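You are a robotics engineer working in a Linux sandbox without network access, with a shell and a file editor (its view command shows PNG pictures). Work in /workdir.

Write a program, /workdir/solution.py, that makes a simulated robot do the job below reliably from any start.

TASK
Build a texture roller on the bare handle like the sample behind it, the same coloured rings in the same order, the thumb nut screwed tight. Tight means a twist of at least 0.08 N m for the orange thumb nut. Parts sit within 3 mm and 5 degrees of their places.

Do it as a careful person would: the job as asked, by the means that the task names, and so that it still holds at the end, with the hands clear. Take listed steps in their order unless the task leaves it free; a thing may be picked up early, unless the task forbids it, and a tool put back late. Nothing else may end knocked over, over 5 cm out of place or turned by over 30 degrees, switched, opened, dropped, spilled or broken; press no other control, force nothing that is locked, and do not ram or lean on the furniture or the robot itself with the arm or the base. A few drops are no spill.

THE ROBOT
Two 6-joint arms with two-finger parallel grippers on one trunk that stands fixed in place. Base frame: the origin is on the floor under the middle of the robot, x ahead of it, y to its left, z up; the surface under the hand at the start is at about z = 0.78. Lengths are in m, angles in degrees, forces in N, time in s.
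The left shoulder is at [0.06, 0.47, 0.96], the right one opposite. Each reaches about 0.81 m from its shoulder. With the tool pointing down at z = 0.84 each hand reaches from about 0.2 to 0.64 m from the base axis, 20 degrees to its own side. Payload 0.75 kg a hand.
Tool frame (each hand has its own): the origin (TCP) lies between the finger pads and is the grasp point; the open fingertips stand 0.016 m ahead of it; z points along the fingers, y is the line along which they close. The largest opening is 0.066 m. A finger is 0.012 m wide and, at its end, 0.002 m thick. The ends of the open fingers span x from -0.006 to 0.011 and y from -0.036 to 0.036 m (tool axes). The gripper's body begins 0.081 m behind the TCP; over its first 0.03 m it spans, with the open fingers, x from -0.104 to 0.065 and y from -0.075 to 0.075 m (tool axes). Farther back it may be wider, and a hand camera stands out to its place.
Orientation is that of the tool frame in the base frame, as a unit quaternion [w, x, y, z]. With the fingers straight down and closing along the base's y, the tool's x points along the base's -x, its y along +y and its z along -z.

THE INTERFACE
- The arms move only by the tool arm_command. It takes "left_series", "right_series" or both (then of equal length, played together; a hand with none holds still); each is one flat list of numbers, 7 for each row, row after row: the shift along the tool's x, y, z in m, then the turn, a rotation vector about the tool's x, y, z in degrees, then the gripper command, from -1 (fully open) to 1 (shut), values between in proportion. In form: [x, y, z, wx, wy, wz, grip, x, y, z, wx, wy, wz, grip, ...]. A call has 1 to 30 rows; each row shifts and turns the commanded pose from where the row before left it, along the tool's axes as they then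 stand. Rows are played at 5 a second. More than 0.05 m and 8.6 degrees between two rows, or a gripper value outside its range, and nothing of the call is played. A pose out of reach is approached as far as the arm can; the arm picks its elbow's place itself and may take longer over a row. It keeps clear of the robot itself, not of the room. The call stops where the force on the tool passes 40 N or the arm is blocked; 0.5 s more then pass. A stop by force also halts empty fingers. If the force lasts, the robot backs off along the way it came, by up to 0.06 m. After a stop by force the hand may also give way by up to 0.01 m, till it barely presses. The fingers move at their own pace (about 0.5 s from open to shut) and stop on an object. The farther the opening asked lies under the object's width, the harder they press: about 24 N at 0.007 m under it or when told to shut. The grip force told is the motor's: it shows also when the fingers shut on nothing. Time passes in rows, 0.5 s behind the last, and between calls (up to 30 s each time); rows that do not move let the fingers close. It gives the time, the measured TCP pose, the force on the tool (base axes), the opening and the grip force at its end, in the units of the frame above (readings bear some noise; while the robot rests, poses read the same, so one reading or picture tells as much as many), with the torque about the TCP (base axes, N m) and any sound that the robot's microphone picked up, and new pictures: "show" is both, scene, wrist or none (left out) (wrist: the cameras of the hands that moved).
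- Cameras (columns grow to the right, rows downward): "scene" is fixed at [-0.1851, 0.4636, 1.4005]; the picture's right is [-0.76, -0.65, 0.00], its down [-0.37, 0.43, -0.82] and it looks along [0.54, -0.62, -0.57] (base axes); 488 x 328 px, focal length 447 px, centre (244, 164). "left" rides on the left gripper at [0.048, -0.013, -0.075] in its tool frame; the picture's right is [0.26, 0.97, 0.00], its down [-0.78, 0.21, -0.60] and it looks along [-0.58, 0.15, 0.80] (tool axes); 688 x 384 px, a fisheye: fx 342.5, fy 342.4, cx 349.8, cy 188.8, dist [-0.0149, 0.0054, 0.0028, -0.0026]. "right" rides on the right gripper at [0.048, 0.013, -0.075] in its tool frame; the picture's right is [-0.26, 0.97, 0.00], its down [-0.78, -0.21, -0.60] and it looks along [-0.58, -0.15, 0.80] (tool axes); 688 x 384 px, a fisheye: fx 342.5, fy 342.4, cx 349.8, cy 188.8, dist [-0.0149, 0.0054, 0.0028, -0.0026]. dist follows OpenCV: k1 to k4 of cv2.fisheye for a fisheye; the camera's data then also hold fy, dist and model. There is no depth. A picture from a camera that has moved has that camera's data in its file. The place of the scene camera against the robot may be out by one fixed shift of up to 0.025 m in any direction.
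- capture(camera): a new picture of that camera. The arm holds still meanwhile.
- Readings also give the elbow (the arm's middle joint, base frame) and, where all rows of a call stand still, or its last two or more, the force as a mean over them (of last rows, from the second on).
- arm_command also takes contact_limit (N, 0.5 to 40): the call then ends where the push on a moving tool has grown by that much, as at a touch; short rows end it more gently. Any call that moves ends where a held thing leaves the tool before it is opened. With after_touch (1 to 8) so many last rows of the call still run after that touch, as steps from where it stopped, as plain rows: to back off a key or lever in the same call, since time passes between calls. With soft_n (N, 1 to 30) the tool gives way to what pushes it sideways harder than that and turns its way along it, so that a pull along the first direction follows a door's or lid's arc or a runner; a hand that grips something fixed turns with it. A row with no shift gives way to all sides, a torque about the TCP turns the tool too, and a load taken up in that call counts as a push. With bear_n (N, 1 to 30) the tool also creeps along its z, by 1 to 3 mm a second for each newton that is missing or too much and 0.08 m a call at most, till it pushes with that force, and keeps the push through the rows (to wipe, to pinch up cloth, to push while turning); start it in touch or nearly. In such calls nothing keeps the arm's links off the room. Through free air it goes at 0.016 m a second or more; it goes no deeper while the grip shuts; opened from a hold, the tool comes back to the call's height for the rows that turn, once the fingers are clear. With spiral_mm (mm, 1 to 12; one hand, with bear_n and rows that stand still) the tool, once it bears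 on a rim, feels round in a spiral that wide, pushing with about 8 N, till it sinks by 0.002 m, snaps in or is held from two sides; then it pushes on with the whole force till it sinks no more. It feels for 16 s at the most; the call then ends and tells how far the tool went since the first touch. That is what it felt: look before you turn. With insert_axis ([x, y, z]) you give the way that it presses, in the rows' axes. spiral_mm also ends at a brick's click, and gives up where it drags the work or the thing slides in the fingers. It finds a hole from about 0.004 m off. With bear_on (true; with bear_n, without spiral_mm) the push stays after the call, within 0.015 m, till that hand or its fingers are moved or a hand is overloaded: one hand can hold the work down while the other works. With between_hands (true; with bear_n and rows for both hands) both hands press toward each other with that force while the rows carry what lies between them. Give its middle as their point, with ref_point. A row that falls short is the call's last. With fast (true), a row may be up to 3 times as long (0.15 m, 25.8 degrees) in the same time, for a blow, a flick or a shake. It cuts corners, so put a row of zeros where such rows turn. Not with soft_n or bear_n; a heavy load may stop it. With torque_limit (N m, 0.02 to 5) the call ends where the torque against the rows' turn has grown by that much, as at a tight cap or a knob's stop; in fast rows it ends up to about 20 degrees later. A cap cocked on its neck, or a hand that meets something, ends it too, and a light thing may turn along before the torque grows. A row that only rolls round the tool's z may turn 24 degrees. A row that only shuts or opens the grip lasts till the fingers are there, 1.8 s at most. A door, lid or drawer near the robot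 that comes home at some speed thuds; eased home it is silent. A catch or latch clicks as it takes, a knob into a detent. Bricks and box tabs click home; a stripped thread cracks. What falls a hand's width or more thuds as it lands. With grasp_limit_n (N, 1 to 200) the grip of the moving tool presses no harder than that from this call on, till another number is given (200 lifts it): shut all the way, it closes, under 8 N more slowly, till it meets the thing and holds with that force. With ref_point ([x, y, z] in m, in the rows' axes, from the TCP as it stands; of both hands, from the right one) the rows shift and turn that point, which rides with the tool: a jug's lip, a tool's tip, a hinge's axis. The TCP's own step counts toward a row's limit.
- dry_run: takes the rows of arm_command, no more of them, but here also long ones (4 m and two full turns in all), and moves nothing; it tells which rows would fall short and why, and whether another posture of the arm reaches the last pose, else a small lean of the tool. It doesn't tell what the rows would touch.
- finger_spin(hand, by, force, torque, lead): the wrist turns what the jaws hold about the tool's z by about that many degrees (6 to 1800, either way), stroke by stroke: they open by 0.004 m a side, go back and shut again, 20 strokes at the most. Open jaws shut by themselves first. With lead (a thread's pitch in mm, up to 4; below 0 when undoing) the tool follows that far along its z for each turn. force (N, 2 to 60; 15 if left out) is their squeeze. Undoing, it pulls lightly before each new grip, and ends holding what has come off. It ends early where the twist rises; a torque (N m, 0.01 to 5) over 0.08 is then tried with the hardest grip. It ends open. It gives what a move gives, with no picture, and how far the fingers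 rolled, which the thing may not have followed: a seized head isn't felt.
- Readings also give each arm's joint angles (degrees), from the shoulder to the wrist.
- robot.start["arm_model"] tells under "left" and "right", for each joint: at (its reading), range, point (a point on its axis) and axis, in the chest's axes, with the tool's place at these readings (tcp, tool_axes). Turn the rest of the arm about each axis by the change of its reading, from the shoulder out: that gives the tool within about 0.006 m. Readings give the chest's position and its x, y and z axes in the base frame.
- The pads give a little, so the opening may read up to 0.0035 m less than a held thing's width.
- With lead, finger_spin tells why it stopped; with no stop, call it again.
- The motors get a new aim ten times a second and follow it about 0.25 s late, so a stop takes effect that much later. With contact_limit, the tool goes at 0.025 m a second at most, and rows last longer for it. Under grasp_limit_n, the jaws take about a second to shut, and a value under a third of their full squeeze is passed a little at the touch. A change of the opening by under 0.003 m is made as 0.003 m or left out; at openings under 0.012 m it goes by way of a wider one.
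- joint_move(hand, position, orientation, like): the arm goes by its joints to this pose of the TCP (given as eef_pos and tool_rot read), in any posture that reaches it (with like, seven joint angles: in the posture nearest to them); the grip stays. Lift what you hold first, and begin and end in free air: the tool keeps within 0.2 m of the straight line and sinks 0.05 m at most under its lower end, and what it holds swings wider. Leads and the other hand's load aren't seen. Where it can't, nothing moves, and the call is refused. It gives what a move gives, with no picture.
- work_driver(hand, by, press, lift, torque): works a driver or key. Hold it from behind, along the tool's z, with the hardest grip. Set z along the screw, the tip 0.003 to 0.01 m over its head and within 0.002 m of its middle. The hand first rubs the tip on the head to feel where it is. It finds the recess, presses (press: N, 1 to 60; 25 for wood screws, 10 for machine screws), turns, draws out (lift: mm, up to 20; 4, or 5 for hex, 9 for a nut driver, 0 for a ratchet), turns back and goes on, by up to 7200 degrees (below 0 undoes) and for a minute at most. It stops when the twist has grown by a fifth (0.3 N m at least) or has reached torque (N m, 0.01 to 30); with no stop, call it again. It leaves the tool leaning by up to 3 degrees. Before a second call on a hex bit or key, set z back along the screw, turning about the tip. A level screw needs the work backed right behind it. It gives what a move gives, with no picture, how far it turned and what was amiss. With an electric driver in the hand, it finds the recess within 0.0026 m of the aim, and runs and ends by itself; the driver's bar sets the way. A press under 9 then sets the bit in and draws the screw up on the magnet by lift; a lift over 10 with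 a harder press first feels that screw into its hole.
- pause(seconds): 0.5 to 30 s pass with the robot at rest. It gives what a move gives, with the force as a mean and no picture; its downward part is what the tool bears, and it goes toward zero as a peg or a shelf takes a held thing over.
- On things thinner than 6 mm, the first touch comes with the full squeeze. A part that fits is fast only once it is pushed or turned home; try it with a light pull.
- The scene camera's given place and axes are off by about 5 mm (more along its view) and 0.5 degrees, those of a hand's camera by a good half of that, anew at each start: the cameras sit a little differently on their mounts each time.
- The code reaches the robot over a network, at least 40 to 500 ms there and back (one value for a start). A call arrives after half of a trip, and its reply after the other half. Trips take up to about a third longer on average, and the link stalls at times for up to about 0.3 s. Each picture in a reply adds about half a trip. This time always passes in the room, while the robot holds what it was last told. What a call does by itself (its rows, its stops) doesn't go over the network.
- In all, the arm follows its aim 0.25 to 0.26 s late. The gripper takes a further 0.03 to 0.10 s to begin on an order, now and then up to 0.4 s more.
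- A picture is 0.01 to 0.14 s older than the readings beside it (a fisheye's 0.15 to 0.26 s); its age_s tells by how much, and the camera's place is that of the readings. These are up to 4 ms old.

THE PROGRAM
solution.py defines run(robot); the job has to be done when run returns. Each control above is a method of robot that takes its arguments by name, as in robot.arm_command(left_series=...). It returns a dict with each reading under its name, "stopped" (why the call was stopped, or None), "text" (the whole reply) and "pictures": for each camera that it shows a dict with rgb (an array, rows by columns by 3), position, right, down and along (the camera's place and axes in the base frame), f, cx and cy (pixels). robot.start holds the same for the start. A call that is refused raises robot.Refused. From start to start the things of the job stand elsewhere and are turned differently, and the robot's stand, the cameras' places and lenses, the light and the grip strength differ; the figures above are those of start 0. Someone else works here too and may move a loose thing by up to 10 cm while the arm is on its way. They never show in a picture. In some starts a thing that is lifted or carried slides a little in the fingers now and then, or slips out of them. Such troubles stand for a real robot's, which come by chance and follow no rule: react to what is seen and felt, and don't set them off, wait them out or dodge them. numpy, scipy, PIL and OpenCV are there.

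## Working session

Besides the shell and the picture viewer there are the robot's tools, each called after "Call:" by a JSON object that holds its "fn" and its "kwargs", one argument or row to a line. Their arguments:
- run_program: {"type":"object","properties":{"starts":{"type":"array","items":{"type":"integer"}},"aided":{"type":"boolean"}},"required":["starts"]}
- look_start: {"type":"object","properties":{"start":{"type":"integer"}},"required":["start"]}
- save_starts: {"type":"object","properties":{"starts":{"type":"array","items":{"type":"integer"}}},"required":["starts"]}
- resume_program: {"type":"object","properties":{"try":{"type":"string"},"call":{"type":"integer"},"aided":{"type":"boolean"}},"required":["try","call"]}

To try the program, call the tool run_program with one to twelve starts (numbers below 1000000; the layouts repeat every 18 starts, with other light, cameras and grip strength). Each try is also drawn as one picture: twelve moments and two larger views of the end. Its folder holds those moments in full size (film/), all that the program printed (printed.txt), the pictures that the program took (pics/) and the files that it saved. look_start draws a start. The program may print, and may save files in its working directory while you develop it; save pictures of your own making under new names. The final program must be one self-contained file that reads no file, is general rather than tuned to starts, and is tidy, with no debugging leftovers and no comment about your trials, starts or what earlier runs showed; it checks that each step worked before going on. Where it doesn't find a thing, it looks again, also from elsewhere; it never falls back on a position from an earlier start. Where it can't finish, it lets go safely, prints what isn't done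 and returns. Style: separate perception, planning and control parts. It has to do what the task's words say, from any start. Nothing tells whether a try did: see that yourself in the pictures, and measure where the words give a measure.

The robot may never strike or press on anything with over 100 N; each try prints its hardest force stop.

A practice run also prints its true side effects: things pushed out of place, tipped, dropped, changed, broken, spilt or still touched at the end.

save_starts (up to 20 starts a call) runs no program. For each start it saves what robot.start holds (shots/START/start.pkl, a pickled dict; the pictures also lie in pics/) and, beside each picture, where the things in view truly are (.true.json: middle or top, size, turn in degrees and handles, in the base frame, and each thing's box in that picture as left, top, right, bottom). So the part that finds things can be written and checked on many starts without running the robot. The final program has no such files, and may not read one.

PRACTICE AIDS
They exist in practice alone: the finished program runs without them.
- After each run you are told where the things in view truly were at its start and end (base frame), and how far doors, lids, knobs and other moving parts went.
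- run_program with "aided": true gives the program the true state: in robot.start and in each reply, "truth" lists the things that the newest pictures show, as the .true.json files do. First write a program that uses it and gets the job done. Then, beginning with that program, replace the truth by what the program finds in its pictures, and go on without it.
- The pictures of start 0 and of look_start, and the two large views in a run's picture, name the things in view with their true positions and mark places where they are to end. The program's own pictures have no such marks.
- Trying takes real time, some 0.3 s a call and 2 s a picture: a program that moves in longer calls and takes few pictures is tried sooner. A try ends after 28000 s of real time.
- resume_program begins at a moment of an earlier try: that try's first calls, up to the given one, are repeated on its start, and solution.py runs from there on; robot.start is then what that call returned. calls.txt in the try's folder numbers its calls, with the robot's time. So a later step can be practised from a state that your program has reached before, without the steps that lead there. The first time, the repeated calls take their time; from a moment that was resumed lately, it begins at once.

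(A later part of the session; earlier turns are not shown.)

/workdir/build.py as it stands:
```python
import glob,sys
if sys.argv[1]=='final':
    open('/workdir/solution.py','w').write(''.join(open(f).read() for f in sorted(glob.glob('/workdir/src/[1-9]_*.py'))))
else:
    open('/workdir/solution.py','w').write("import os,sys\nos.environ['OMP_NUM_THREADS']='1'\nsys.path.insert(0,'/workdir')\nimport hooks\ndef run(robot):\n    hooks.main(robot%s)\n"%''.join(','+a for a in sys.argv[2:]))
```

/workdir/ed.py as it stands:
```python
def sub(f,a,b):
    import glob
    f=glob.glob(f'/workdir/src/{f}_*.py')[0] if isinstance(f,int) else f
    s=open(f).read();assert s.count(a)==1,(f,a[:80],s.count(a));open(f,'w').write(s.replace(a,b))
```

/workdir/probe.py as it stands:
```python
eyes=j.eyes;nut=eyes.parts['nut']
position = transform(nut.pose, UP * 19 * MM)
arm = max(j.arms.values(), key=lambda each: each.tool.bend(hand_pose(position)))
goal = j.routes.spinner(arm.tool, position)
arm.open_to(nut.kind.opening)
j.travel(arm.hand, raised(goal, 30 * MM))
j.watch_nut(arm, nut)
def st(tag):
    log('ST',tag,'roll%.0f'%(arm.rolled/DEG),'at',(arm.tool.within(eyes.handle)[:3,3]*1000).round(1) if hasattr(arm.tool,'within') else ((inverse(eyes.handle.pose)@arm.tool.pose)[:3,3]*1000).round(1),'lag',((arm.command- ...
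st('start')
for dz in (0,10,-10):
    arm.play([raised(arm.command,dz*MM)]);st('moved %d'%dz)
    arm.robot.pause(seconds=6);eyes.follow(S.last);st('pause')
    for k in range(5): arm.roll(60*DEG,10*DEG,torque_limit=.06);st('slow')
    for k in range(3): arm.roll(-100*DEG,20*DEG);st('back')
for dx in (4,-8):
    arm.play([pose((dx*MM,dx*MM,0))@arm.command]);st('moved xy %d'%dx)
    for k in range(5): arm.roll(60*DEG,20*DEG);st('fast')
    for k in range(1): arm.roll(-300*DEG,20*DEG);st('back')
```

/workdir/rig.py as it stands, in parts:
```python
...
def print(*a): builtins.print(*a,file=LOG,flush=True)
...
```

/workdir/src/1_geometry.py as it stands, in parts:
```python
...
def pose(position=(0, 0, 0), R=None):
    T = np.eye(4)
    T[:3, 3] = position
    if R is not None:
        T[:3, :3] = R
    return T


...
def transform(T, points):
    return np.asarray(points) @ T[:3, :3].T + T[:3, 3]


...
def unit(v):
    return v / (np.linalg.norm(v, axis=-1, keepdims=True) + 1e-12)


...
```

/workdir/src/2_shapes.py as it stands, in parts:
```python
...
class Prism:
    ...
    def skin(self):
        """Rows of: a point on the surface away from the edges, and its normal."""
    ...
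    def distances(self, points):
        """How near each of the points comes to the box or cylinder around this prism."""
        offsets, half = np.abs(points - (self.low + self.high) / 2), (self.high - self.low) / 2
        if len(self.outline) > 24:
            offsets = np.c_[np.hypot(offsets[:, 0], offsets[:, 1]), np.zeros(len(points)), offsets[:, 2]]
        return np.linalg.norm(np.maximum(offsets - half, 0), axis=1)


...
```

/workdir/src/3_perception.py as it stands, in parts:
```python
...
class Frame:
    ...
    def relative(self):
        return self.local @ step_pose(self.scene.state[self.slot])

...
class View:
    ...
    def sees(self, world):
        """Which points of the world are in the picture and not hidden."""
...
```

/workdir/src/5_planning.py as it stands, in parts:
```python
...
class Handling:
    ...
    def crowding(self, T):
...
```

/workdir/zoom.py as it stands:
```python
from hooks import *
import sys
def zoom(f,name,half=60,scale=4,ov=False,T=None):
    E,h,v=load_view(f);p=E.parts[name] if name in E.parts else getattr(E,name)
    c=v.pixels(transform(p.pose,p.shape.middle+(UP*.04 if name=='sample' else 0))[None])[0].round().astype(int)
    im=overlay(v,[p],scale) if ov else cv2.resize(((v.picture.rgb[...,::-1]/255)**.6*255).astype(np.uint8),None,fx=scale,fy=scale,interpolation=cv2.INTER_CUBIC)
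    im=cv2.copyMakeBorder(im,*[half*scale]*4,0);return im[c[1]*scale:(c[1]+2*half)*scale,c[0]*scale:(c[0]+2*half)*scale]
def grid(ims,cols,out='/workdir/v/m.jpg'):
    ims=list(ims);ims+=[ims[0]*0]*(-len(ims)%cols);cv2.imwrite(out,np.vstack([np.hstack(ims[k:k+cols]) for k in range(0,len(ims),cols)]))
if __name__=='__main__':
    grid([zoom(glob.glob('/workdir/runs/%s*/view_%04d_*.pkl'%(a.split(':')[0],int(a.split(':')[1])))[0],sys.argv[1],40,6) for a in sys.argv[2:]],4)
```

```bash
cd /workdir; python build.py dev; cat solution.py; cat dev.py | head -60
```

```text
import os,sys
os.environ['OMP_NUM_THREADS']='1'
sys.path.insert(0,'/workdir')
import hooks
def run(robot):
    hooks.main(robot)
import glob,pickle,time,json
for f in sorted(glob.glob("/workdir/src/[1-9]_*.py")): exec(compile(open(f).read(),f,"exec"))
np.set_printoptions(linewidth=200,suppress=True,precision=2)
def overlay(view,things=None,scale=2,gamma=.7):
    im=cv2.resize(((view.picture.rgb[...,::-1]/255)**gamma*255).astype(np.uint8),None,fx=scale,fy=scale,interpolation=cv2.INTER_CUBIC)
    for o in view.outlines(things or view.scene.solids()):
        px=o.project()[0]
        for u,v in (px+.5)*scale-.5: cv2.circle(im,(int(u*8),int(v*8)),int(4*scale),(255,255,0),-1,cv2.LINE_AA,3)
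        cv2.putText(im,'%s %.2f'%(getattr(o.thing,'name',''),o.agreement()),tuple(int(x) for x in px.mean(0)*scale),0,.5,(255,0,255),1,cv2.LINE_AA)
    return im
def colourmap(pic):
    px=np.dstack(np.meshgrid(np.arange(688),np.arange(384)));L=np.dstack([pic.likeness(px,c) for c in COLOURS])
    pal=np.array(list(COLOURS.values()),np.uint8)[:,::-1];return (pal[L.argmax(-1)]*(.4+.6*pic.clear[...,None])).astype(np.uint8)
def truth_of(s):
    tr={}
    for f in glob.glob(f'/workdir/shots/{s}/pics/*.true.json'):
        j=json.load(open(f))
        for t in (j if isinstance(j,list) else j.get('things',j)): tr[t['name']]=t
    return tr
TN=dict(core='square core',disc='white end disc',washer='steel washer',nut='orange thumb nut',**{c:c+' texture ring' for c in RING_OUTLINES})
ORDER=['blue','yellow','red','green','black']
```

Call:
{"fn": "run_program", "kwargs": {
  "starts": [52,53,60,66],
  "aided": true
}}

```text
start 52: the program ran to its end; ended at 770 s after 455 calls; force stops 0; side effects: none; picture: runs/024_start52/film.png
truly, at the start (base frame, m): square core middle [0.253, -0.143, 0.822], turned 116.0 degrees; blue texture ring middle [0.368, 0.303, 0.795], turned -90.0 degrees; yellow texture ring middle [0.446, 0.223, 0.795], turned -90.0 degrees; red texture ring middle [0.29, 0.303, 0.795], turned -90.0 degrees; green texture ring middle [0.29, 0.223, 0.795], turned -90.0 degrees; black texture ring middle [0.446, 0.303, 0.795], turned -90.0 degrees; white end disc middle [0.418, -0.157, 0.799], turned -90.0 degrees; steel washer middle [0.323, -0.093, 0.798], turned -90.0 degrees; orange thumb nut middle [0.394, -0.221, 0.787], turned -51.0 degrees; sample roller middle [0.446, 0.051, 0.842], turned -90.0 degrees; purple texture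 ring middle [0.368, 0.223, 0.795], turned -90.0 degrees; bare roller handle middle [0.318, 0.047, 0.84], turned -90.0 degrees; black marker middle [0.553, -0.198, 0.788], turned -137.0 degrees; roller board middle [0.368, 0.075, 0.79], turned -90.0 degrees; ochre paint tube cap middle [0.613, -0.14, 0.799], turned 118.0 degrees; white paper scrap middle [0.604, -0.096, 0.78], its own corners [[0.57, -0.091, 0.78], [0.578, -0.156, 0.78], [0.633, -0.08, 0.78], [0.633, -0.053, 0.78]], 100% lying open
truly, at the end (base frame, m): blue texture ring middle [0.317, 0.117, 0.818], turned -150.0 degrees; yellow texture ring middle [0.316, 0.117, 0.83], turned -150.0 degrees; red texture ring middle [0.316, 0.117, 0.842], turned -150.0 degrees; green texture ring middle [0.316, 0.117, 0.854], turned -150.0 degrees; black texture ring middle [0.317, 0.117, 0.866], turned -150.0 degrees; white end disc middle [0.317, 0.117, 0.875], turned 104.0 degrees; orange thumb nut middle [0.317, 0.117, 0.888], turned 144.0 degrees; purple texture ring middle [0.368, 0.224, 0.795], turned -90.0 degrees; sample roller middle [0.445, 0.052, 0.842], turned -90.0 degrees; roller board middle [0.367, 0.076, 0.79], turned -90.0 degrees; black marker middle [0.553, -0.198, 0.788], turned -137.0 degrees; bare roller handle middle [0.317, 0.049, 0.84], turned -90.0 degrees; sponge middle [0.64, 0.285, 0.796]
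283 Trying again, as the nut is no longer where it was.
455 end cpu 93

start 53: the program ran to its end; ended at 822 s after 441 calls; force stops 0; side effects: none; picture: runs/024_start53/film.png
truly, at the start (base frame, m): square core middle [0.487, -0.005, 0.822], turned -91.0 degrees; blue texture ring middle [0.468, 0.203, 0.795], turned -90.0 degrees; yellow texture ring middle [0.546, 0.123, 0.795], turned -90.0 degrees; red texture ring middle [0.39, 0.203, 0.795], turned -90.0 degrees; green texture ring middle [0.39, 0.123, 0.795], turned -90.0 degrees; black texture ring middle [0.546, 0.203, 0.795], turned -90.0 degrees; white end disc middle [0.518, -0.257, 0.799], turned -90.0 degrees; steel washer middle [0.423, -0.193, 0.798], turned -90.0 degrees; orange thumb nut middle [0.496, -0.345, 0.787], turned -7.0 degrees; purple texture ring middle [0.468, 0.123, 0.795], turned -90.0 degrees; bare roller handle middle [0.418, -0.053, 0.84], turned -90.0 degrees; roller board middle [0.468, -0.025, 0.79], turned -90.0 degrees; sample roller middle [0.546, -0.049, 0.842], turned -90.0 degrees; black marker middle [0.653, -0.298, 0.788], turned -137.0 degrees; ochre paint tube cap middle [0.713, -0.24, 0.799], turned 118.0 degrees; white paper scrap middle [0.704, -0.196, 0.78], its own corners [[0.67, -0.191, 0.78], [0.678, -0.256, 0.78], [0.733, -0.18, 0.78], [0.733, -0.153, 0.78]], 100% lying open
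truly, at the end (base frame, m): blue texture ring middle [0.415, 0.015, 0.818], turned -136.0 degrees; yellow texture ring middle [0.415, 0.015, 0.83], turned -136.0 degrees; red texture ring middle [0.415, 0.015, 0.842], turned -136.0 degrees; green texture ring middle [0.415, 0.015, 0.854], turned -136.0 degrees; black texture ring middle [0.416, 0.015, 0.866], turned -46.0 degrees; white end disc middle [0.417, 0.015, 0.875], turned -45.0 degrees; orange thumb nut middle [0.416, 0.015, 0.888], turned -30.0 degrees; purple texture ring middle [0.467, 0.122, 0.795], turned -91.0 degrees; bare roller handle middle [0.415, -0.053, 0.84], turned -91.0 degrees; black marker middle [0.653, -0.298, 0.788], turned -137.0 degrees
22 Trying again, as the core has moved.
211 Trying again, as the black has moved.
441 end cpu 97

start 60: the program ran to its end; ended at 741 s after 440 calls; force stops 0; side effects: none; picture: runs/024_start60/film.png
truly, at the start (base frame, m): square core middle [0.342, -0.246, 0.822], turned -39.0 degrees; blue texture ring middle [0.368, 0.203, 0.795], turned -90.0 degrees; yellow texture ring middle [0.446, 0.123, 0.795], turned -90.0 degrees; red texture ring middle [0.29, 0.203, 0.795], turned -90.0 degrees; green texture ring middle [0.29, 0.123, 0.795], turned -90.0 degrees; black texture ring middle [0.446, 0.203, 0.795], turned -90.0 degrees; white end disc middle [0.418, -0.257, 0.799], turned -90.0 degrees; steel washer middle [0.323, -0.193, 0.798], turned -90.0 degrees; orange thumb nut middle [0.375, -0.324, 0.787], turned -23.0 degrees; sample roller middle [0.446, -0.049, 0.842], turned -90.0 degrees; purple texture ring middle [0.368, 0.123, 0.795], turned -90.0 degrees; bare roller handle middle [0.318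, -0.053, 0.84], turned -90.0 degrees; roller board middle [0.368, -0.025, 0.79], turned -90.0 degrees; black marker middle [0.553, -0.298, 0.788], turned -137.0 degrees; ochre paint tube cap middle [0.613, -0.24, 0.799], turned 118.0 degrees; white paper scrap middle [0.604, -0.196, 0.78], its own corners [[0.57, -0.191, 0.78], [0.578, -0.256, 0.78], [0.633, -0.18, 0.78], [0.633, -0.153, 0.78]], 100% lying open
truly, at the end (base frame, m): blue texture ring middle [0.317, 0.015, 0.818], turned -136.0 degrees; yellow texture ring middle [0.317, 0.015, 0.83], turned -46.0 degrees; red texture ring middle [0.317, 0.015, 0.842], turned -46.0 degrees; green texture ring middle [0.317, 0.015, 0.854], turned -136.0 degrees; black texture ring middle [0.317, 0.015, 0.866], turned -136.0 degrees; white end disc middle [0.317, 0.015, 0.875], turned -121.0 degrees; orange thumb nut middle [0.317, 0.015, 0.888], turned -40.0 degrees; purple texture ring middle [0.368, 0.123, 0.795], turned -90.0 degrees; black marker middle [0.553, -0.298, 0.788], turned -137.0 degrees; bare roller handle middle [0.317, -0.052, 0.84], turned -90.0 degrees; ochre paint tube cap middle [0.613, -0.24, 0.799], turned 118.0 degrees; roller board middle [0.367, -0.025, 0.79], turned -90.0 degrees; white paper scrap middle [0.604, -0.196, 0.78], its own corners [[0.57, -0.191, 0.78], [0.578, -0.256, 0.78], [0.633, -0.18, 0.78], [0.633, -0.153, 0.78]], 100% lying open
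89 Trying again, as the yellow has moved.
440 end cpu 85

start 66: the program ran to its end; ended at 919 s after 570 calls; force stops 0; side effects: none; picture: runs/024_start66/film.png
truly, at the start (base frame, m): square core middle [0.392, -0.309, 0.793], turned -88.0 degrees; blue texture ring middle [0.468, 0.253, 0.795], turned -90.0 degrees; yellow texture ring middle [0.546, 0.173, 0.795], turned -90.0 degrees; red texture ring middle [0.39, 0.253, 0.795], turned -90.0 degrees; green texture ring middle [0.39, 0.173, 0.795], turned -90.0 degrees; black texture ring middle [0.546, 0.253, 0.795], turned -90.0 degrees; white end disc middle [0.518, -0.207, 0.799], turned -90.0 degrees; steel washer middle [0.423, -0.143, 0.798], turned -90.0 degrees; orange thumb nut middle [0.423, -0.207, 0.796], turned -90.0 degrees; bare roller handle middle [0.418, -0.003, 0.84], turned -90.0 degrees; roller board middle [0.468, 0.025, 0.79], turned -90.0 degrees; purple texture ring middle [0.468, 0.173, 0.795], turned -90.0 degrees; sample roller middle [0.546, 0.001, 0.842], turned -90.0 degrees; black ink pad lid middle [0.693, -0.074, 0.794], turned -138.0 degrees; black ink pad middle [0.693, -0.074, 0.787], turned -138.0 degrees
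truly, at the end (base frame, m): blue texture ring middle [0.417, 0.065, 0.818], turned -167.0 degrees; yellow texture ring middle [0.417, 0.065, 0.83], turned -167.0 degrees; red texture ring middle [0.417, 0.065, 0.842], turned -167.0 degrees; green texture ring middle [0.417, 0.065, 0.854], turned -167.0 degrees; black texture ring middle [0.417, 0.064, 0.866], turned -167.0 degrees; white end disc middle [0.417, 0.064, 0.875], turned -165.0 degrees; orange thumb nut middle [0.417, 0.065, 0.888], turned 90.0 degrees; purple texture ring middle [0.468, 0.172, 0.795], turned -90.0 degrees
38 Trying again, as the right arm was stopped: stopped in row 5 (right hand): the held thing left the tool; the commanded pose is now the measured one.
77 Trying again, as the right hand is held up.
570 end cpu 123
```

```bash
cd /workdir; for r in runs/024*; do echo == $r; grep -B6 -A3 -E 'PRINT Try' $r/log.txt | sed -E 's/ +/ /g' | cut -c1-220; done
```

```text
== runs/024_start52
 279 436 MOUNTED washer[handle] [-50.2 40. ] z88.4 yaw0 tilt1.2 axle[-0.1 -0.3] TRUE [-50. 40.] z[88. 91.] yaw-89.0 tilt0 cpu 75
 279 436 mount nut
 279 436 pick nut
 279 436 hold 4.2 right [ 398. -216. 798.] yaw46 lean20 -> 3.2 handle [ 0. 0. 98.] yaw-180 lean0 tool [311. 110. 906.] yaw-135 lean20
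 280 440 travel right [ 398. -216. 843.] yaw46 lean20
 283 448 watch False nut unknown b0.00 fix0.73 TRUE [ 66. -337.] z[-9. 5.] yaw-51.0 tilt0
 283 448 PRINT Trying again, as the nut is no longer where it was.
 283 448 search nut
 283 448 travel right [ 357. -221. 975.] yaw0 lean0
 286 454 find True nut[board] [ 67.4 -338.1] z-8.9 yaw-0 tilt0.0 TRUE [ 67. -338.] z[-9. 5.] yaw-51.0 tilt0
== runs/024_start53
 18 48 travel right [495. -14. 891.] yaw88 lean30
 20 53 stock green yellow purple red black blue core disc washer nut fix0.64
 20 53 watch True core[board] [19. 20.1] z0.3 yaw-1 tilt0.2 b0.76 fix0.64 TRUE [19. 20.] z[ 0. 65.] yaw-91.0 tilt0
 20 53 hold 5.2 right [496. -12. 846.] yaw89 lean30 -> 2.3 handle [ 0. 0. 95.] yaw-45 lean0 tool [425. 9. 940.] yaw45 lean30
 20 53 take right core [496. -12. 846.] yaw89 lean30
 22 56 watch False core unknown b0.00 fix0.62 TRUE [19. 20.] z[ 0. 65.] yaw-91.0 tilt0
 22 56 PRINT Trying again, as the core has moved.
 22 56 search core
 22 56 travel right [424. -45. 969.] yaw-1 lean15
 25 65 find True core[board] [19.5 20.2] z0.1 yaw-2 tilt0.1 TRUE [19. 20.] z[ 0. 65.] yaw-91.0 tilt0
--
 207 356 travel left [548. 206. 852.] yaw0 lean10
 209 365 stock green yellow purple red black blue core disc washer nut fix0.57
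 209 365 watch True black[board] [ 78.1 228.6] z0.5 yaw0 tilt0.3 b1.49 fix0.57 TRUE [ 78. 228.] z[ 0. 12.] yaw-90.0 tilt0
 209 365 hold 0.7 left [547. 207. 808.] yaw1 lean10 -> 0.4 handle [ 0. 0. 75.] yaw-46 lean0 tool [420. 17. 882.] yaw-45 lean10
 209 365 take left black [547. 207. 808.] yaw1 lean10
 211 368 watch False black unknown b0.00 fix0.64 TRUE [ 19. 199.] z[ 0. 12.] yaw-84.0 tilt0
 211 368 PRINT Trying again, as the black has moved.
 211 368 search black
 211 368 travel left [511. 208. 972.] yaw0 lean0
 214 375 find True black[board] [ 19.6 199.5] z0.1 yaw6 tilt0.0 TRUE [ 19. 199.] z[ 0. 12.] yaw-84.0 tilt0
== runs/024_start60
 85 135 travel left [462. 123. 852.] yaw17 lean0
 87 146 stock green yellow purple red black blue core disc washer nut fix0.62
 87 146 watch True yellow[board] [ 78.1 148.4] z0.2 yaw-0 tilt0.2 b1.45 fix0.62 TRUE [ 78. 148.] z[ 0. 12.] yaw-90.0 tilt0
 87 146 hold 0.9 left [462. 122. 807.] yaw-0 lean0 -> 0.1 handle [ 0. 0. 75.] yaw-46 lean0 tool [332. 12. 882.] yaw-46 lean0
 87 146 take left yellow [462. 122. 807.] yaw-0 lean0
 89 148 watch False yellow unknown b0.00 fix0.69 TRUE [50. 93.] z[ 0. 12.] yaw-89.0 tilt0
 89 148 PRINT Trying again, as the yellow has moved.
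 89 148 search yellow
 89 148 travel left [423. 122. 972.] yaw0 lean0
 92 154 find True yellow[board] [50. 93.5] z0.1 yaw1 tilt0.2 TRUE [50. 93.] z[ 0. 12.] yaw-89.0 tilt0
== runs/024_start66
 36 86 settled 3 [0.5 0.1 0.4] lag [ 1.3 -4.4 -3.1] q [ 1. 25. 121. 54. 52. 50.]
 37 87 shut 15.2
 37 87 deliver core
 37 87 thread_on core [ 0. 0. 95.] yaw0 lean0
 37 87 travel right [415. 64. 969.] yaw-0 lean60
 38 90 STOP stopped in row 5 (right hand): the held thing left the tool; the commanded pose is now the measured one
 38 90 PRINT Trying again, as the right arm was stopped: stopped in row 5 (right hand): the held thing left the tool; the commanded pose is now the measured one.
 38 90 search core
 38 90 travel right [ 357. -277. 974.] yaw0 lean0
 41 97 find True core[board] [-101.2 -337.3] z10.3 yaw106 tilt99.6 TRUE [-101. -337.] z[-19. 27.] yaw-170.0 tilt100
--
 57 126 deliver core
 57 126 thread_on core [ 0. 0. 95.] yaw105 lean0
 57 126 travel right [426. 56. 970.] yaw103 lean60
 60 137 watch True core[right] [-48.4 41.4] z121.2 yaw97 tilt3.7 axle[ 1.1 -1. ] inhand[45.7 -0.6 38. ] b0.75 fix0.64 TRUE [-49. 41.] z[119. 186.] yaw15.0 tilt2
 63 141 settled 2 [-0.1 -0.1 -3.6] lag [-1.3 -0.1 8.5] q [ 41. 44. 64. 68. 59. -93.]
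 64 141 watch True core[right] [-50.1 40.8] z106.1 yaw92 tilt1.0 axle[-0.6 -0. ] inhand[45.5 -1.1 38.4] b0.85 fix0.66 TRUE [-51. 40.] z[103. 172.] yaw15.0 tilt5
 77 154 PRINT Trying again, as the right hand is held up.
 77 154 lift_and_look core
 79 156 watch True core[right] [-48.6 37.6] z103.2 yaw92 tilt1.9 axle[ 0.6 -3.6] inhand[45.3 -1.1 38.7] b0.84 fix0.67 TRUE [-50. 37.] z[102. 170.] yaw15.0 tilt4
 79 156 deliver core
```

```bash
cd /workdir; cat show.py; ./lg 024_start66 28 100; grep -E '^(6[4-9]|7[0-9]) ' runs/024_start66/steps.txt
```

```text
"""show.py part run:call ... : picture and overlay after a watch"""
from zoom import *
import sys,os
g=lambda a:glob.glob('/workdir/runs/%s*/view_%04d_*.pkl'%(a.split(':')[0],int(a.split(':')[1])))[0]
A=[];B=[];half=int(os.environ.get('HALF',50));s=max(1,150//half)
for a in sys.argv[2:]:
    E,h,v=load_view(g(a));p=E.parts[sys.argv[1]];c=v.pixels(transform(p.pose,p.shape.middle)[None])[0].round().astype(int);old=Guess(p.shape,p.parent,p.relative,E.IN_HAND)
    f=E.belief
    def bel(v,p):
        r=f(v,p);print('   ',est(p),'b%.2f'%r,'like',v.colour_likeness(p),'n',[len(o) for o in v.outlines([p])]);return r
    if os.environ.get('V'): E.belief=bel
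    E.take_stock=lambda v:None
    ok=E.watch(h,p);print(a,ok,est(p),tr(p.name))
    if not ok: p.adopt(old)
    im=cv2.resize(((v.picture.rgb[...,::-1]/255)**.7*255).astype(np.uint8),None,fx=s,fy=s,interpolation=cv2.INTER_CUBIC)
    cut=lambda im:cv2.copyMakeBorder(im,*[half*s]*4,0)[c[1]*s:(c[1]+2*half)*s,c[0]*s:(c[0]+2*half)*s].copy()
    A.append(cut(im))
    for o in v.outlines([p]):
        for q in o.project()[0]: cv2.circle(im,tuple(((q+.5)*s).astype(int)),1,(0,0,255),-1)
    B.append(cut(im))
grid(A+B,len(A)) if len(A)>2 else grid(A+B,2*len(A))
29 watch True core[board] [-77.1 -335 ] z10.7 yaw106 tilt99.3 b1.08 fix0.82 TRUE [-76 -334] z[-19 27] yaw-88.0 tilt100
29 hold 17.3 right [400 -338 800] yaw-90 lean39 -> 11.1 handle [0 0 95] yaw0 lean0 tool [415 64 942] yaw1 lean60
31 watch True core[board] [-77.3 -335.3] z11.0 yaw104 tilt99.3 b1.05 fix0.00 TRUE [-76 -334] z[-19 27] yaw-88.0 tilt100
32 settled 1 [-1.2 0.3 2.6] q[1 19 122 51 56 57]
36 settled 3 [0.5 0.1 0.4] q[1 25 121 54 52 50]
37 shut 15.2
37 travel right [415 64 969] yaw-0 lean60
38 STOP stopped in row 5 (right hand): the held thing left the tool; the commanded pose is now the measured one
38 PRINT Trying again, as the right arm was stopped: stopped in row 5 (right hand): the held thing left the tool; the commanded pose is now the measured one.
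38 search core
38 travel right [357 -277 974] yaw0 lean0
41 find True core[board] [-101.2 -337.3] z10.3 yaw106 tilt99.6 TRUE [-101 -337] z[-19 27] yaw-170.0 tilt100
41 confirm core
41 travel right [340 -303 985] yaw35 lean0
43 watch True core[board] [-101.1 -338.9] z10.3 yaw105 tilt96.7 b1.06 fix0.66 TRUE [-101 -337] z[-19 27] yaw-170.0 tilt100
43 pick core
43 hold 16.0 right [378 -342 802] yaw-81 lean37 -> 11.1 handle [0 0 95] yaw0 lean0 tool [414 63 942] yaw0 lean60
44 travel right [378 -342 847] yaw-81 lean37
46 watch True core[board] [-101.5 -337.9] z10.5 yaw116 tilt98.9 b1.06 fix0.00 TRUE [-101 -337] z[-19 27] yaw-170.0 tilt100
46 hold 16.8 right [379 -340 800] yaw-82 lean39 -> 11.1 handle [0 0 95] yaw0 lean0 tool [415 64 942] yaw0 lean60
48 watch True core[board] [-101.7 -338.2] z10.7 yaw113 tilt98.6 b1.01 fix0.00 TRUE [-101 -337] z[-19 27] yaw-170.0 tilt100
49 settled 1 [-0.7 -0 3.9] q[1 19 122 46 60 52]
56 settled 6 [-1.4 -0.2 -0.5] q[1 25 122 49 55 47]
57 shut 15.2
57 travel right [426 56 970] yaw103 lean60
60 watch True core[right] [-48.4 41.4] z121.2 yaw97 tilt3.7 axle[1.1 -1 ] inhand[45.7 -0.6 38 ] b0.75 fix0.64 TRUE [-49 41] z[119 186] yaw15.0 tilt2
63 settled 2 [-0.1 -0.1 -3.6] q[41 44 64 68 59 -93]
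64 watch True core[right] [-50.1 40.8] z106.1 yaw92 tilt1.0 axle[-0.6 -0 ] inhand[45.5 -1.1 38.4] b0.85 fix0.66 TRUE [-51 40] z[103 172] yaw15.0 tilt5
77 PRINT Trying again, as the right hand is held up.
77 lift_and_look core
79 watch True core[right] [-48.6 37.6] z103.2 yaw92 tilt1.9 axle[0.6 -3.6] inhand[45.3 -1.1 38.7] b0.84 fix0.67 TRUE [-50 37] z[102 170] yaw15.0 tilt4
79 travel right [426 51 970] yaw105 lean63
81 watch True core[right] [-47 38.2] z113.7 yaw98 tilt0.9 axle[3 -2.6] inhand[45 -0.4 39 ] b0.84 fix0.66 TRUE [-47 38] z[111 179] yaw13.0 tilt4
89 settled 7 [-0.2 -0.6 -1.2] q[41 42 66 68 57 -93]
90 watch True core[right] [-50.4 39.8] z108.1 yaw98 tilt0.3 axle[-0.7 -0.4] inhand[44.8 -0.4 39.3] b0.85 fix0.68 TRUE [-50 39] z[105 173] yaw13.0 tilt5
98 settled 8 [-0.3 -0.3 -1 ] q[41 43 67 69 56 -95]
99 watch True core[right] [-49.7 39.8] z94.0 yaw98 tilt1.2 axle[-0.2 0.1] inhand[44.5 -0.4 39.6] b0.83 fix0.67 TRUE [-50 39] z[91 159] yaw13.0 tilt5
65 right [ 0.5  0.2 11.4] lag [-1.6 -0.1  5.9] F [4.8, 4.2, 0.6]
66 right [ 0.4  0.2 10.6] lag [-1.8 -0.3  4.2] F [4.3, 2.8, 1.5]
67 right [1.3 0.5 8.7] lag [-3.1 -0.   3.7] F [5.7, 3.8, 3.9]
68 right [1.  0.4 8.5] lag [-4.   0.1  1.3] F [0.8, 0.5, 3.3]
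69 right [0.7 0.3 8.2] lag [-4.2  0.  -0.9] F [2.7, 1.7, 4.2]
70 right [1.  0.3 8.1] lag [-4.7 -0.  -3.4] F [2.6, 1.8, 5.7]
71 right [1.1 0.4 8.2] lag [-5.2 -0.1 -5.9] F [-3.1, -4.2, 6.0]
72 right [0.9 0.3 8.1] lag [-5.5 -0.2 -8.4] F [-3.7, -2.7, 7.6]
73 right [0.9 0.2 8.1] lag [ -5.9  -0.2 -10.9] F [-0.4, 0.1, 7.9]
74 right [0.9 0.3 8.1] lag [ -6.3  -0.3 -13.4] F [-1.1, -2.3, 10.2]
75 right [0.9 0.3 8. ] lag [ -6.6  -0.3 -15.8] F [-0.8, -0.9, 11.9]
76 right [1.1 0.3 8. ] lag [ -7.4  -0.4 -18.3] F [-5.2, -5.8, 13.2]
77 right [1.1 0.3 8.2] lag [-0.1 -0.5 -0.3] F [-6.4, -5.8, 3.9]
78 right [ 0.9 -3.4  8.8] lag [-0.6  2.  17.9] F [-3.0, -2.3, -3.3]
```

View /workdir/runs/024_start53/o0022_core.jpg

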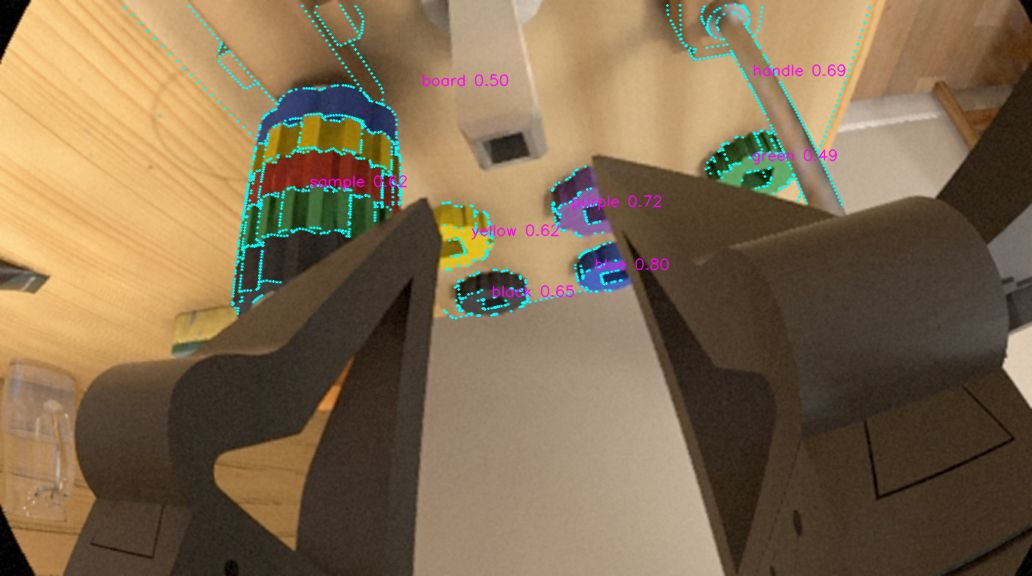

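```bash
cd /workdir; export OMP_NUM_THREADS=1; V=1 HALF=75 python show.py core 024_start53:22; cat zoom.py; cat bench; cat t19.py | head -50
```

```text
    core[board] [19.1 19.9] z0.4 yaw-0 tilt0.1 b0.43 like 0.2753307 n [210]
    core[board] [19.1 19.9] z0.4 yaw-0 tilt0.1 b0.43 like 0.27363047 n [210]
024_start53:22 False core unknown TRUE(old) [19. 20.] z[ 0. 65.] yaw-91.0 tilt0
from hooks import *
import sys
def zoom(f,name,half=60,scale=4,ov=False,T=None):
    E,h,v=load_view(f);p=E.parts[name] if name in E.parts else getattr(E,name)
    c=v.pixels(transform(p.pose,p.shape.middle+(UP*.04 if name=='sample' else 0))[None])[0].round().astype(int)
    im=overlay(v,[p],scale) if ov else cv2.resize(((v.picture.rgb[...,::-1]/255)**.6*255).astype(np.uint8),None,fx=scale,fy=scale,interpolation=cv2.INTER_CUBIC)
    im=cv2.copyMakeBorder(im,*[half*scale]*4,0);return im[c[1]*scale:(c[1]+2*half)*scale,c[0]*scale:(c[0]+2*half)*scale]
def grid(ims,cols,out='/workdir/v/m.jpg'):
    ims=list(ims);ims+=[ims[0]*0]*(-len(ims)%cols);cv2.imwrite(out,np.vstack([np.hstack(ims[k:k+cols]) for k in range(0,len(ims),cols)]))
if __name__=='__main__':
    grid([zoom(glob.glob('/workdir/runs/%s*/view_%04d_*.pkl'%(a.split(':')[0],int(a.split(':')[1])))[0],sys.argv[1],40,6) for a in sys.argv[2:]],4)
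#!/bin/bash
export OMP_NUM_THREADS=1; cd /workdir
(python t18.py /tmp/w1.pkl 020 022_start4 022_start6 &  python t18.py /tmp/w2.pkl 022_start5; wait) 2>&1 | tail -12; python t19.py /tmp/w1.pkl /tmp/w2.pkl
import pickle,sys,numpy as np
D=sum([pickle.load(open(f,'rb')) for f in sys.argv[1:]],[])
D=[d for d in D if not(d['run'].endswith('60') and d['n']>286) and not (d['run'].endswith('52') and d['n']>397)]
grp=lambda n:n if n in('core','disc','washer','nut','black') else 'ring'
pc=lambda v,q,k=2:' '.join('%.*f'%(k,x) for x in np.percentile(v,q)) if len(v) else '-'
for g in('core','ring','black','disc','washer','nut'):
    for s in('board','held','axle'):
        a=[d for d in D if grp(d['name'])==g and d['state']==s];o=[d for d in a if 'xy' in d];f=[d for d in o if d['fresh']]
        if a: print(g,s,len(a),'fail',sum(not d['ok'] for d in a),'| b',pc([d['belief'] for d in o],[0,5,50]),'| like',pc([d['like'] for d in o if d['like'] is not None],[0,5,50]),'| xy',pc([d['xy'] for d in f],[50,95,100],1),'| z',pc([d['z'] for d in f],[0,5,50,95,100],1),'| tilt',pc([abs(d['tilt']) for d in f],[95,100],1))

print([(d['run'],d['n'],d['name'],d['state']) for d in D if not d['ok']])
print([(d['run'],d['n'],d['name'],d['state'],'%.1f %.1f'%(d['xy'],d['z']),round(d['tilt'])) for d in D if 'xy' in d and d['fresh'] and (d['xy']>2.8 or abs(d['z'])>2.3 or abs(d['tilt'])>4.5)])
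```

View /workdir/v/m.jpg

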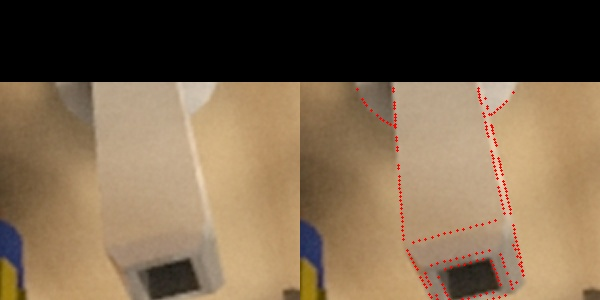

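```bash
cd /workdir; export OMP_NUM_THREADS=1; python - <<'E'
from ed import sub
sub(3,'''        """How much a thing's visible surface looks like its colour; None if that cannot be told."""''','''        """How much a thing's upper faces look like its colour; None if that cannot be told."""''')
sub(3,'''        world = transform(T, skin[:, :3])
        facing = (unit(self.camera.pose[:3, 3] - world) * (skin[:, 3:] @ T[:3, :3].T)).sum(1) > 0.25
        world = world[facing & self.sees(world)]
''','''        world, normals = transform(T, skin[:, :3]), skin[:, 3:] @ T[:3, :3].T
        facing = (unit(self.camera.pose[:3, 3] - world) * normals).sum(1) > 0.25
        world = world[facing & (normals[:, 2] > 0.3) & self.sees(world)]
''')
E
V=1 HALF=110 python show.py core 024_start53:22 024_start66:60 024_start66:64 024_start66:90
```

```text
    core[board] [19.1 19.9] z0.4 yaw-0 tilt0.1 b0.11 like 0.16795595 n [210]
    core[board] [19.1 19.9] z0.4 yaw-0 tilt0.1 b0.11 like 0.16795595 n [210]
024_start53:22 False core unknown TRUE(old) [19. 20.] z[ 0. 65.] yaw-91.0 tilt0
    core[right] [-47.7  37.2] z121.4 yaw92 tilt1.8 axle[ 1.3 -2.6] inhand[46.3 -0.5 36.6] b0.71 like None n [164]
    core[right] [-48.4  41.4] z121.2 yaw97 tilt3.7 axle[ 1.1 -1. ] inhand[45.7 -0.6 38. ] b0.75 like None n [122]
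    core[right] [-49.   41.8] z121.1 yaw101 tilt4.5 axle[-0.2  3.7] inhand[43.2 -0.4 42.3] b0.86 like None n [176]
    core[right] [-49.   42.2] z121.2 yaw101 tilt3.7 axle[ 0.4 -0.2] inhand[45.2 -0.1 38.8] b0.79 like None n [125]
    core[right] [-49.1  42.4] z122.4 yaw101 tilt18.9 axle[-1.9 12.2] inhand[37.7 -0.8 49.1] b0.70 like None n [227]
    core[right] [-48.   37.3] z126.1 yaw102 tilt27.6 axle[  4.2 -17.9] inhand[50.2  0.7 20.8] b0.64 like None n [146]
024_start66:60 True core[right] [-48.4  41.4] z121.2 yaw97 tilt3.7 axle[ 1.1 -1. ] inhand[45.7 -0.6 38. ] TRUE(old) [-49.  41.] z[119. 186.] yaw15.0 tilt2
    core[right] [-50.1  40.8] z106.1 yaw92 tilt1.0 axle[-0.6 -0. ] inhand[45.5 -1.1 38.4] b0.85 like None n [170]
    core[right] [-50.7  40.9] z106.1 yaw97 tilt1.1 axle[-1.1 -0. ] inhand[45.4 -0.6 38.5] b0.78 like None n [124]
    core[right] [-50.8  41.4] z106.1 yaw97 tilt1.2 axle[-1.1  0.4] inhand[45.2 -0.6 38.9] b0.79 like None n [127]
    core[right] [-51.2  40.5] z106.4 yaw102 tilt7.9 axle[-2.4  4.5] inhand[43.  -0.4 42.6] b0.78 like None n [137]
    core[right] [-49.7  35.9] z108.1 yaw97 tilt19.6 axle[  2.3 -15.2] inhand[50.8  0.  23.9] b0.63 like None n [103]
    core[right] [-51.  42.] z108.1 yaw98 tilt21.7 axle[-3.7 13.5] inhand[37.3 -1.4 49.8] b0.61 like None n [189]
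024_start66:64 True core[right] [-50.1  40.8] z106.1 yaw92 tilt1.0 axle[-0.6 -0. ] inhand[45.5 -1.1 38.4] TRUE(old) [-51.  40.] z[103. 172.] yaw15.0 tilt5
    core[right] [-49.4  39.6] z108.0 yaw90 tilt0.3 axle[ 0.3 -0.8] inhand[45.1 -1.2 38.9] b0.80 like None n [127]
    core[right] [-50.4  39.8] z108.1 yaw98 tilt0.3 axle[-0.7 -0.4] inhand[44.8 -0.4 39.3] b0.85 like None n [123]
    core[right] [-50.5  39.9] z107.8 yaw98 tilt1.0 axle[-0.8  0.1] inhand[44.8 -0.4 40. ] b0.86 like None n [123]
    core[right] [-50.7  39.9] z108.3 yaw100 tilt7.9 axle[-1.5  4. ] inhand[42.5 -0.5 43.2] b0.87 like None n [195]
    core[right] [-50.   35.6] z108.6 yaw100 tilt15.1 axle[  1.4 -13.1] inhand[50.3  0.4 27.7] b0.68 like None n [103]
    core[right] [-49.4  35. ] z113.1 yaw95 tilt28.6 inhand[49.9  0.3 18.8] b0.54 like None n [106]
024_start66:90 True core[right] [-50.4  39.8] z108.1 yaw98 tilt0.3 axle[-0.7 -0.4] inhand[44.8 -0.4 39.3] TRUE(old) [-50.  39.] z[105. 173.] yaw13.0 tilt5
```

View /workdir/runs/024_start66/o0090_core.jpg

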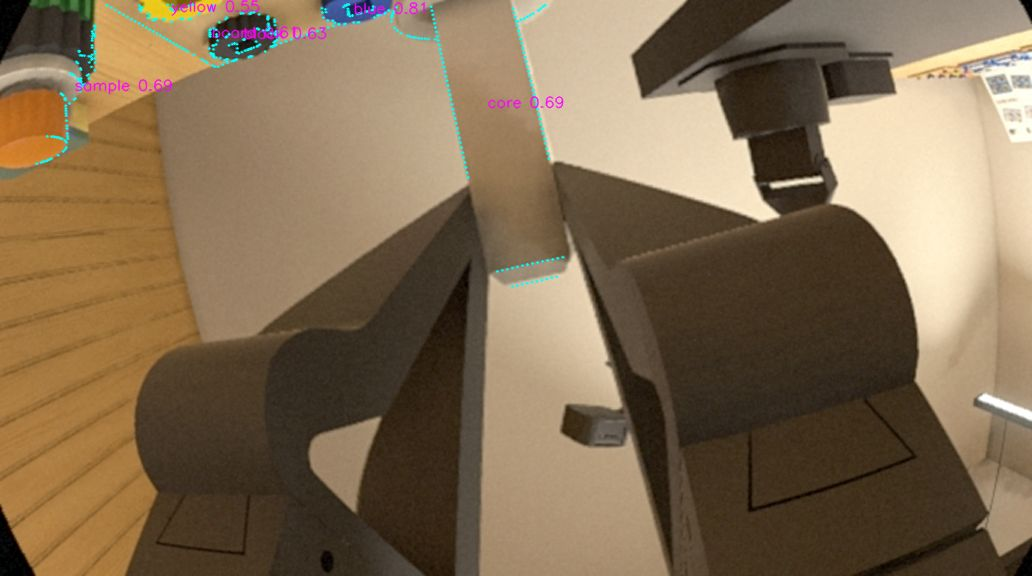

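```bash
cd /workdir; export OMP_NUM_THREADS=1; python - <<'E'
from ed import sub
sub(2,'''        rows = [np.c_[face, ones * self.top, ones * UP], np.c_[face, ones * self.bottom, ones * -UP]]
        for share in (0.35, 0.65) if self.top - self.bottom > 8 * MM else ():
            rows.append(np.c_[wall, ones * (self.bottom + share * (self.top - self.bottom)), ring, 0 * ones])
        return np.vstack(rows)
''','''        rows = [np.zeros((0, 6))]
        if reach - inner > 2 * MM:
            rows += [np.c_[face, ones * self.top, ones * UP], np.c_[face, ones * self.bottom, ones * -UP]]
        if self.top - self.bottom > 8 * MM:
            rows += [np.c_[wall, ones * z, ring, 0 * ones] for z in np.linspace(self.bottom, self.top, 4)[1:3]]
        return np.vstack(rows)
''')
sub(2,'''        self.skin = np.vstack([prism.skin() for prism in prisms if prism.walls])
''','''        skin = np.vstack([prism.skin() for prism in prisms])
        self.skin = skin[np.all([prism.distances(skin[:, :3] + skin[:, 3:] * MM) > 0 for prism in prisms], 0)]
''')
sub(5,'''            self._costs[key] = cost + self.crowding(T) if np.isfinite(cost) else cost
        return self._costs[key]
''','''            self._costs[key] = cost + self.crowding(T) + self.blindness(hand, T) if np.isfinite(cost) else cost
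        return self._costs[key]

    def blindness(self, hand, T):
        """The cost of a camera that looks out over the board and not down on it."""
        from_plumb = np.arccos(-T[2, :3] @ self.eyes.cameras[hand].relative[:3, 2])
        return (max(from_plumb - 55 * DEG, 0) / (15 * DEG)) ** 2
''')
E
python - <<'E'
from dev import *
for n,k in KINDS.items(): s=k.shapes[0].skin; print(n,len(s),(s[:,5]>.5).sum(),(s[:,5]<-.5).sum())
E
V=1 HALF=110 python show.py core 024_start53:22; cat t18.py; cat t11.py; ./bench
```

```text
green 48 12 12
yellow 48 12 12
purple 48 12 12
red 48 12 12
black 48 12 12
blue 48 12 12
core 44 8 12
disc 24 12 12
washer 48 24 24
nut 48 12 12
    core[board] [19.1 19.9] z0.4 yaw-0 tilt0.1 b0.72 like None n [210]
    core[board] [19.1 19.9] z0.4 yaw-0 tilt0.1 b0.72 like None n [210]
024_start53:22 True core[board] [19.1 19.9] z0.4 yaw-0 tilt0.1 TRUE(old) [19. 20.] z[ 0. 65.] yaw-91.0 tilt0
"""replay all watches offline; record belief parts and errors. held parts start from the pose at the grip"""
from hooks import *
import sys,re,os
out=[];only=os.environ.get('ONLY','');slide=float(os.environ.get('SLIDE',0));swing=float(os.environ.get('SWING',0));rng=np.random.default_rng(1)
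for r in sorted(sum([glob.glob('/workdir/runs/%s*'%a) for a in sys.argv[2:]],[])):
    carry=None
    for l in open(r+'/log.txt'):
        if ' shut ' in l: carry=None
        m=re.match(r'\s*(\d+)\s+\d+\s+watch (\w+) (\w+)(\S*)',l)
        if not m or not re.search(only,m[3]+m[4]): continue
        n,name=int(m[1]),m[3];E,h,v=load_view(glob.glob(r+'/view_%04d_*.pkl'%n)[0]);p=E.parts[name]
        if not p.known: continue
        state='held' if p.held else 'axle' if p.parent is E.handle else 'board'
        if p.held:
            local=p.relative if carry is None else carry;carry=local
            a=rng.uniform(0,6.3)
            p.put(p.parent,pose(FINGERTIP+np.array([np.cos(a),0,np.sin(a)])*slide*MM,rotation((0,rng.choice([-1,1])*swing*DEG,0)))@pose(-FINGERTIP)@local,E.IN_HAND)
        try: ok=E.watch(h,p)
        except Shifted: continue
        if p.held and not(slide or swing): carry=p.relative
        t=S.truth.get(TN.get(name,name));b=S.truth['roller board']
        d=dict(run=r[-11:],n=n,name=name,state=state,ok=ok,fresh=bool(t and t['n']==n))
        fx=v.outlines(E.fixture);d['fixw']=sum(o.weights.sum() for o in fx);d['fix']=v.agreement(E.fixture)
        if p.known and t:
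            T=p.within(E.board);o=v.outlines([p])
            d.update(xy=np.hypot(*(transform(T,p.shape.middle)[:2]-(np.array(t['centre'])-b['centre'])[:2]))*1000,z=(transform(T,p.shape.middle)[2]-(t['centre'][2]-.789))*1000,tilt=np.arccos(T[2,2])/DEG-t['tilt'],belief=E.belief(v,p),like=v.colour_likeness(p),agree=o[0].agreement() if o else 0,w=o[0].weights.sum() if o else 0)
        out.append(d)
pickle.dump(out,open(sys.argv[1],'wb'))
from hooks import *
import sys
class Rb: pass
for s in (map(int,sys.argv[1:]) if sys.argv[1:] else range(18)):
    rb=Rb();rb.start=st=pickle.load(open(f'shots/{s}/start.pkl','rb'));t=truth_of(s);b=np.array(t['roller board']['centre'][:2])
    E=Eyes(rb);Z=spread(1,1,1,1);E.board.put(None,upright(*b,.789),Z);E.label.put(E.board,np.eye(4),Z)
    E.sample.put(E.board,upright(*np.multiply(SAMPLE_SPOT,MM),0),Z);E.handle.put(E.board,upright(*np.multiply(AXLE_SPOT,MM),0),Z)
    for n,p in E.parts.items():
        if TN[n] not in t: continue
        x=t[TN[n]];c=np.r_[x['centre'][:2]-b,x['foot_top_z'][0]-.789]
        p.put(E.board,upright(*c,np.radians(x['yaw'])) if x['tilt']<45 else upright(*c,-np.pi/2)@p.shape.rested(rotation((0,100*DEG,0))),Z)
    for n,seat in [*SEATS.items(),*zip(ORDER,RING_SEATS*MM)]: E.parts[n].seat=seat
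    R=Routes(E);print('LAYOUT',s)
    for n in ['core',*ORDER,'disc','washer','nut']:
        p=E.parts[n];t0=time.time();out=[]
        for k in range(3):
            H=Handling(E,p);h=H.hold();pl=H.placement(h.hand,h.grip);T=pl.base.pose@pl.place@h.grip
            out.append('%s %.1f lean %.0f>%.0f bend %.0f>%.0f %s'%(h.hand[0],h.cost,lean(p.pose@h.grip)/DEG,lean(T)/DEG,E.tools[h.hand].bend(p.pose@h.grip)/DEG,E.tools[h.hand].bend(T)/DEG,(pl.place[:2,3]*1000).round() if pl.base is E.board else ''))
            p.put(pl.base,pl.place if pl.base is E.board else upright(0,0,p.seat,heading(pl.place)),Z)
            if pl.base is E.handle: break
        print('  %-7s'%n,' | '.join(out),'%.1fs'%(time.time()-t0))
core board 48 fail 0 | b 0.61 0.67 0.93 | like 0.58 0.68 0.84 | xy 0.7 1.5 1.8 | z -0.8 -0.6 -0.3 -0.1 0.2 | tilt 0.4 0.6
core held 55 fail 0 | b 0.79 0.81 0.96 | like - | xy 0.5 1.0 1.7 | z -1.5 -0.9 0.4 1.6 2.2 | tilt 0.6 0.8
core axle 21 fail 1 | b 0.67 0.68 0.89 | like 0.59 0.62 0.74 | xy 0.3 0.6 0.6 | z -0.1 -0.1 0.1 0.2 0.2 | tilt 0.3 0.7
ring board 128 fail 0 | b 1.19 1.26 1.41 | like 0.72 0.78 0.86 | xy 0.5 0.8 1.4 | z -0.9 -0.5 0.1 0.5 0.7 | tilt 0.3 0.4
ring held 192 fail 0 | b 1.20 1.26 1.44 | like - | xy 0.6 1.1 1.6 | z -1.2 -0.8 -0.1 0.8 1.9 | tilt 0.9 1.1
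ring axle 64 fail 0 | b 0.96 1.06 1.26 | like 0.76 0.81 0.85 | xy 0.5 0.8 1.0 | z -0.5 -0.4 -0.0 0.3 0.4 | tilt 1.1 1.5
black board 32 fail 0 | b 1.42 1.43 1.50 | like 0.56 0.57 0.76 | xy 0.9 1.2 1.4 | z -0.0 0.1 0.2 0.6 0.7 | tilt 0.4 0.4
black held 48 fail 0 | b 1.22 1.30 1.44 | like - | xy 0.6 1.0 1.4 | z -0.7 -0.5 0.4 1.1 1.4 | tilt 1.1 1.4
black axle 16 fail 0 | b 1.27 1.31 1.38 | like 0.76 0.77 0.82 | xy 0.6 1.0 1.2 | z -0.1 -0.1 0.2 0.7 0.7 | tilt 0.7 0.7
disc board 40 fail 0 | b 0.75 0.79 1.00 | like 0.51 0.62 0.83 | xy 0.6 1.2 1.3 | z -0.4 -0.2 0.2 0.6 0.7 | tilt 0.5 0.6
disc held 55 fail 0 | b 0.73 0.78 0.86 | like - | xy 0.7 1.7 1.9 | z -1.3 -1.2 -0.3 0.6 1.1 | tilt 1.3 1.7
disc axle 16 fail 0 | b 0.82 0.83 0.95 | like 0.51 0.55 0.66 | xy 0.6 1.1 1.2 | z -0.4 -0.4 -0.1 0.2 0.3 | tilt 1.3 1.8
washer board 44 fail 0 | b 0.74 0.83 0.95 | like - | xy 0.5 1.4 1.7 | z -0.4 -0.2 0.3 0.8 1.0 | tilt 0.4 0.4
washer held 57 fail 0 | b 0.56 0.70 0.95 | like - | xy 0.7 1.3 1.7 | z -1.8 -1.2 -0.3 0.7 1.3 | tilt 2.0 2.1
washer axle 15 fail 0 | b 0.70 0.75 0.92 | like - | xy 0.6 1.4 1.4 | z -0.2 -0.2 -0.1 0.0 0.1 | tilt 2.1 2.2
nut board 42 fail 0 | b 0.86 0.88 0.96 | like 0.57 0.69 0.82 | xy 1.0 2.1 2.4 | z -0.6 -0.3 0.1 0.3 0.4 | tilt 0.2 0.2
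nut held 53 fail 0 | b 0.79 0.84 0.91 | like - | xy 0.7 1.4 1.5 | z -1.7 -1.0 -0.1 1.3 1.6 | tilt 1.2 1.7
nut axle 164 fail 1 | b 0.81 0.85 0.92 | like 0.68 0.70 0.76 | xy 1.1 1.9 2.7 | z -0.7 -0.4 0.4 1.2 1.6 | tilt 0.8 1.2
[('022_start53', 50, 'core', 'axle'), ('022_start53', 400, 'nut', 'axle')]
[]
```

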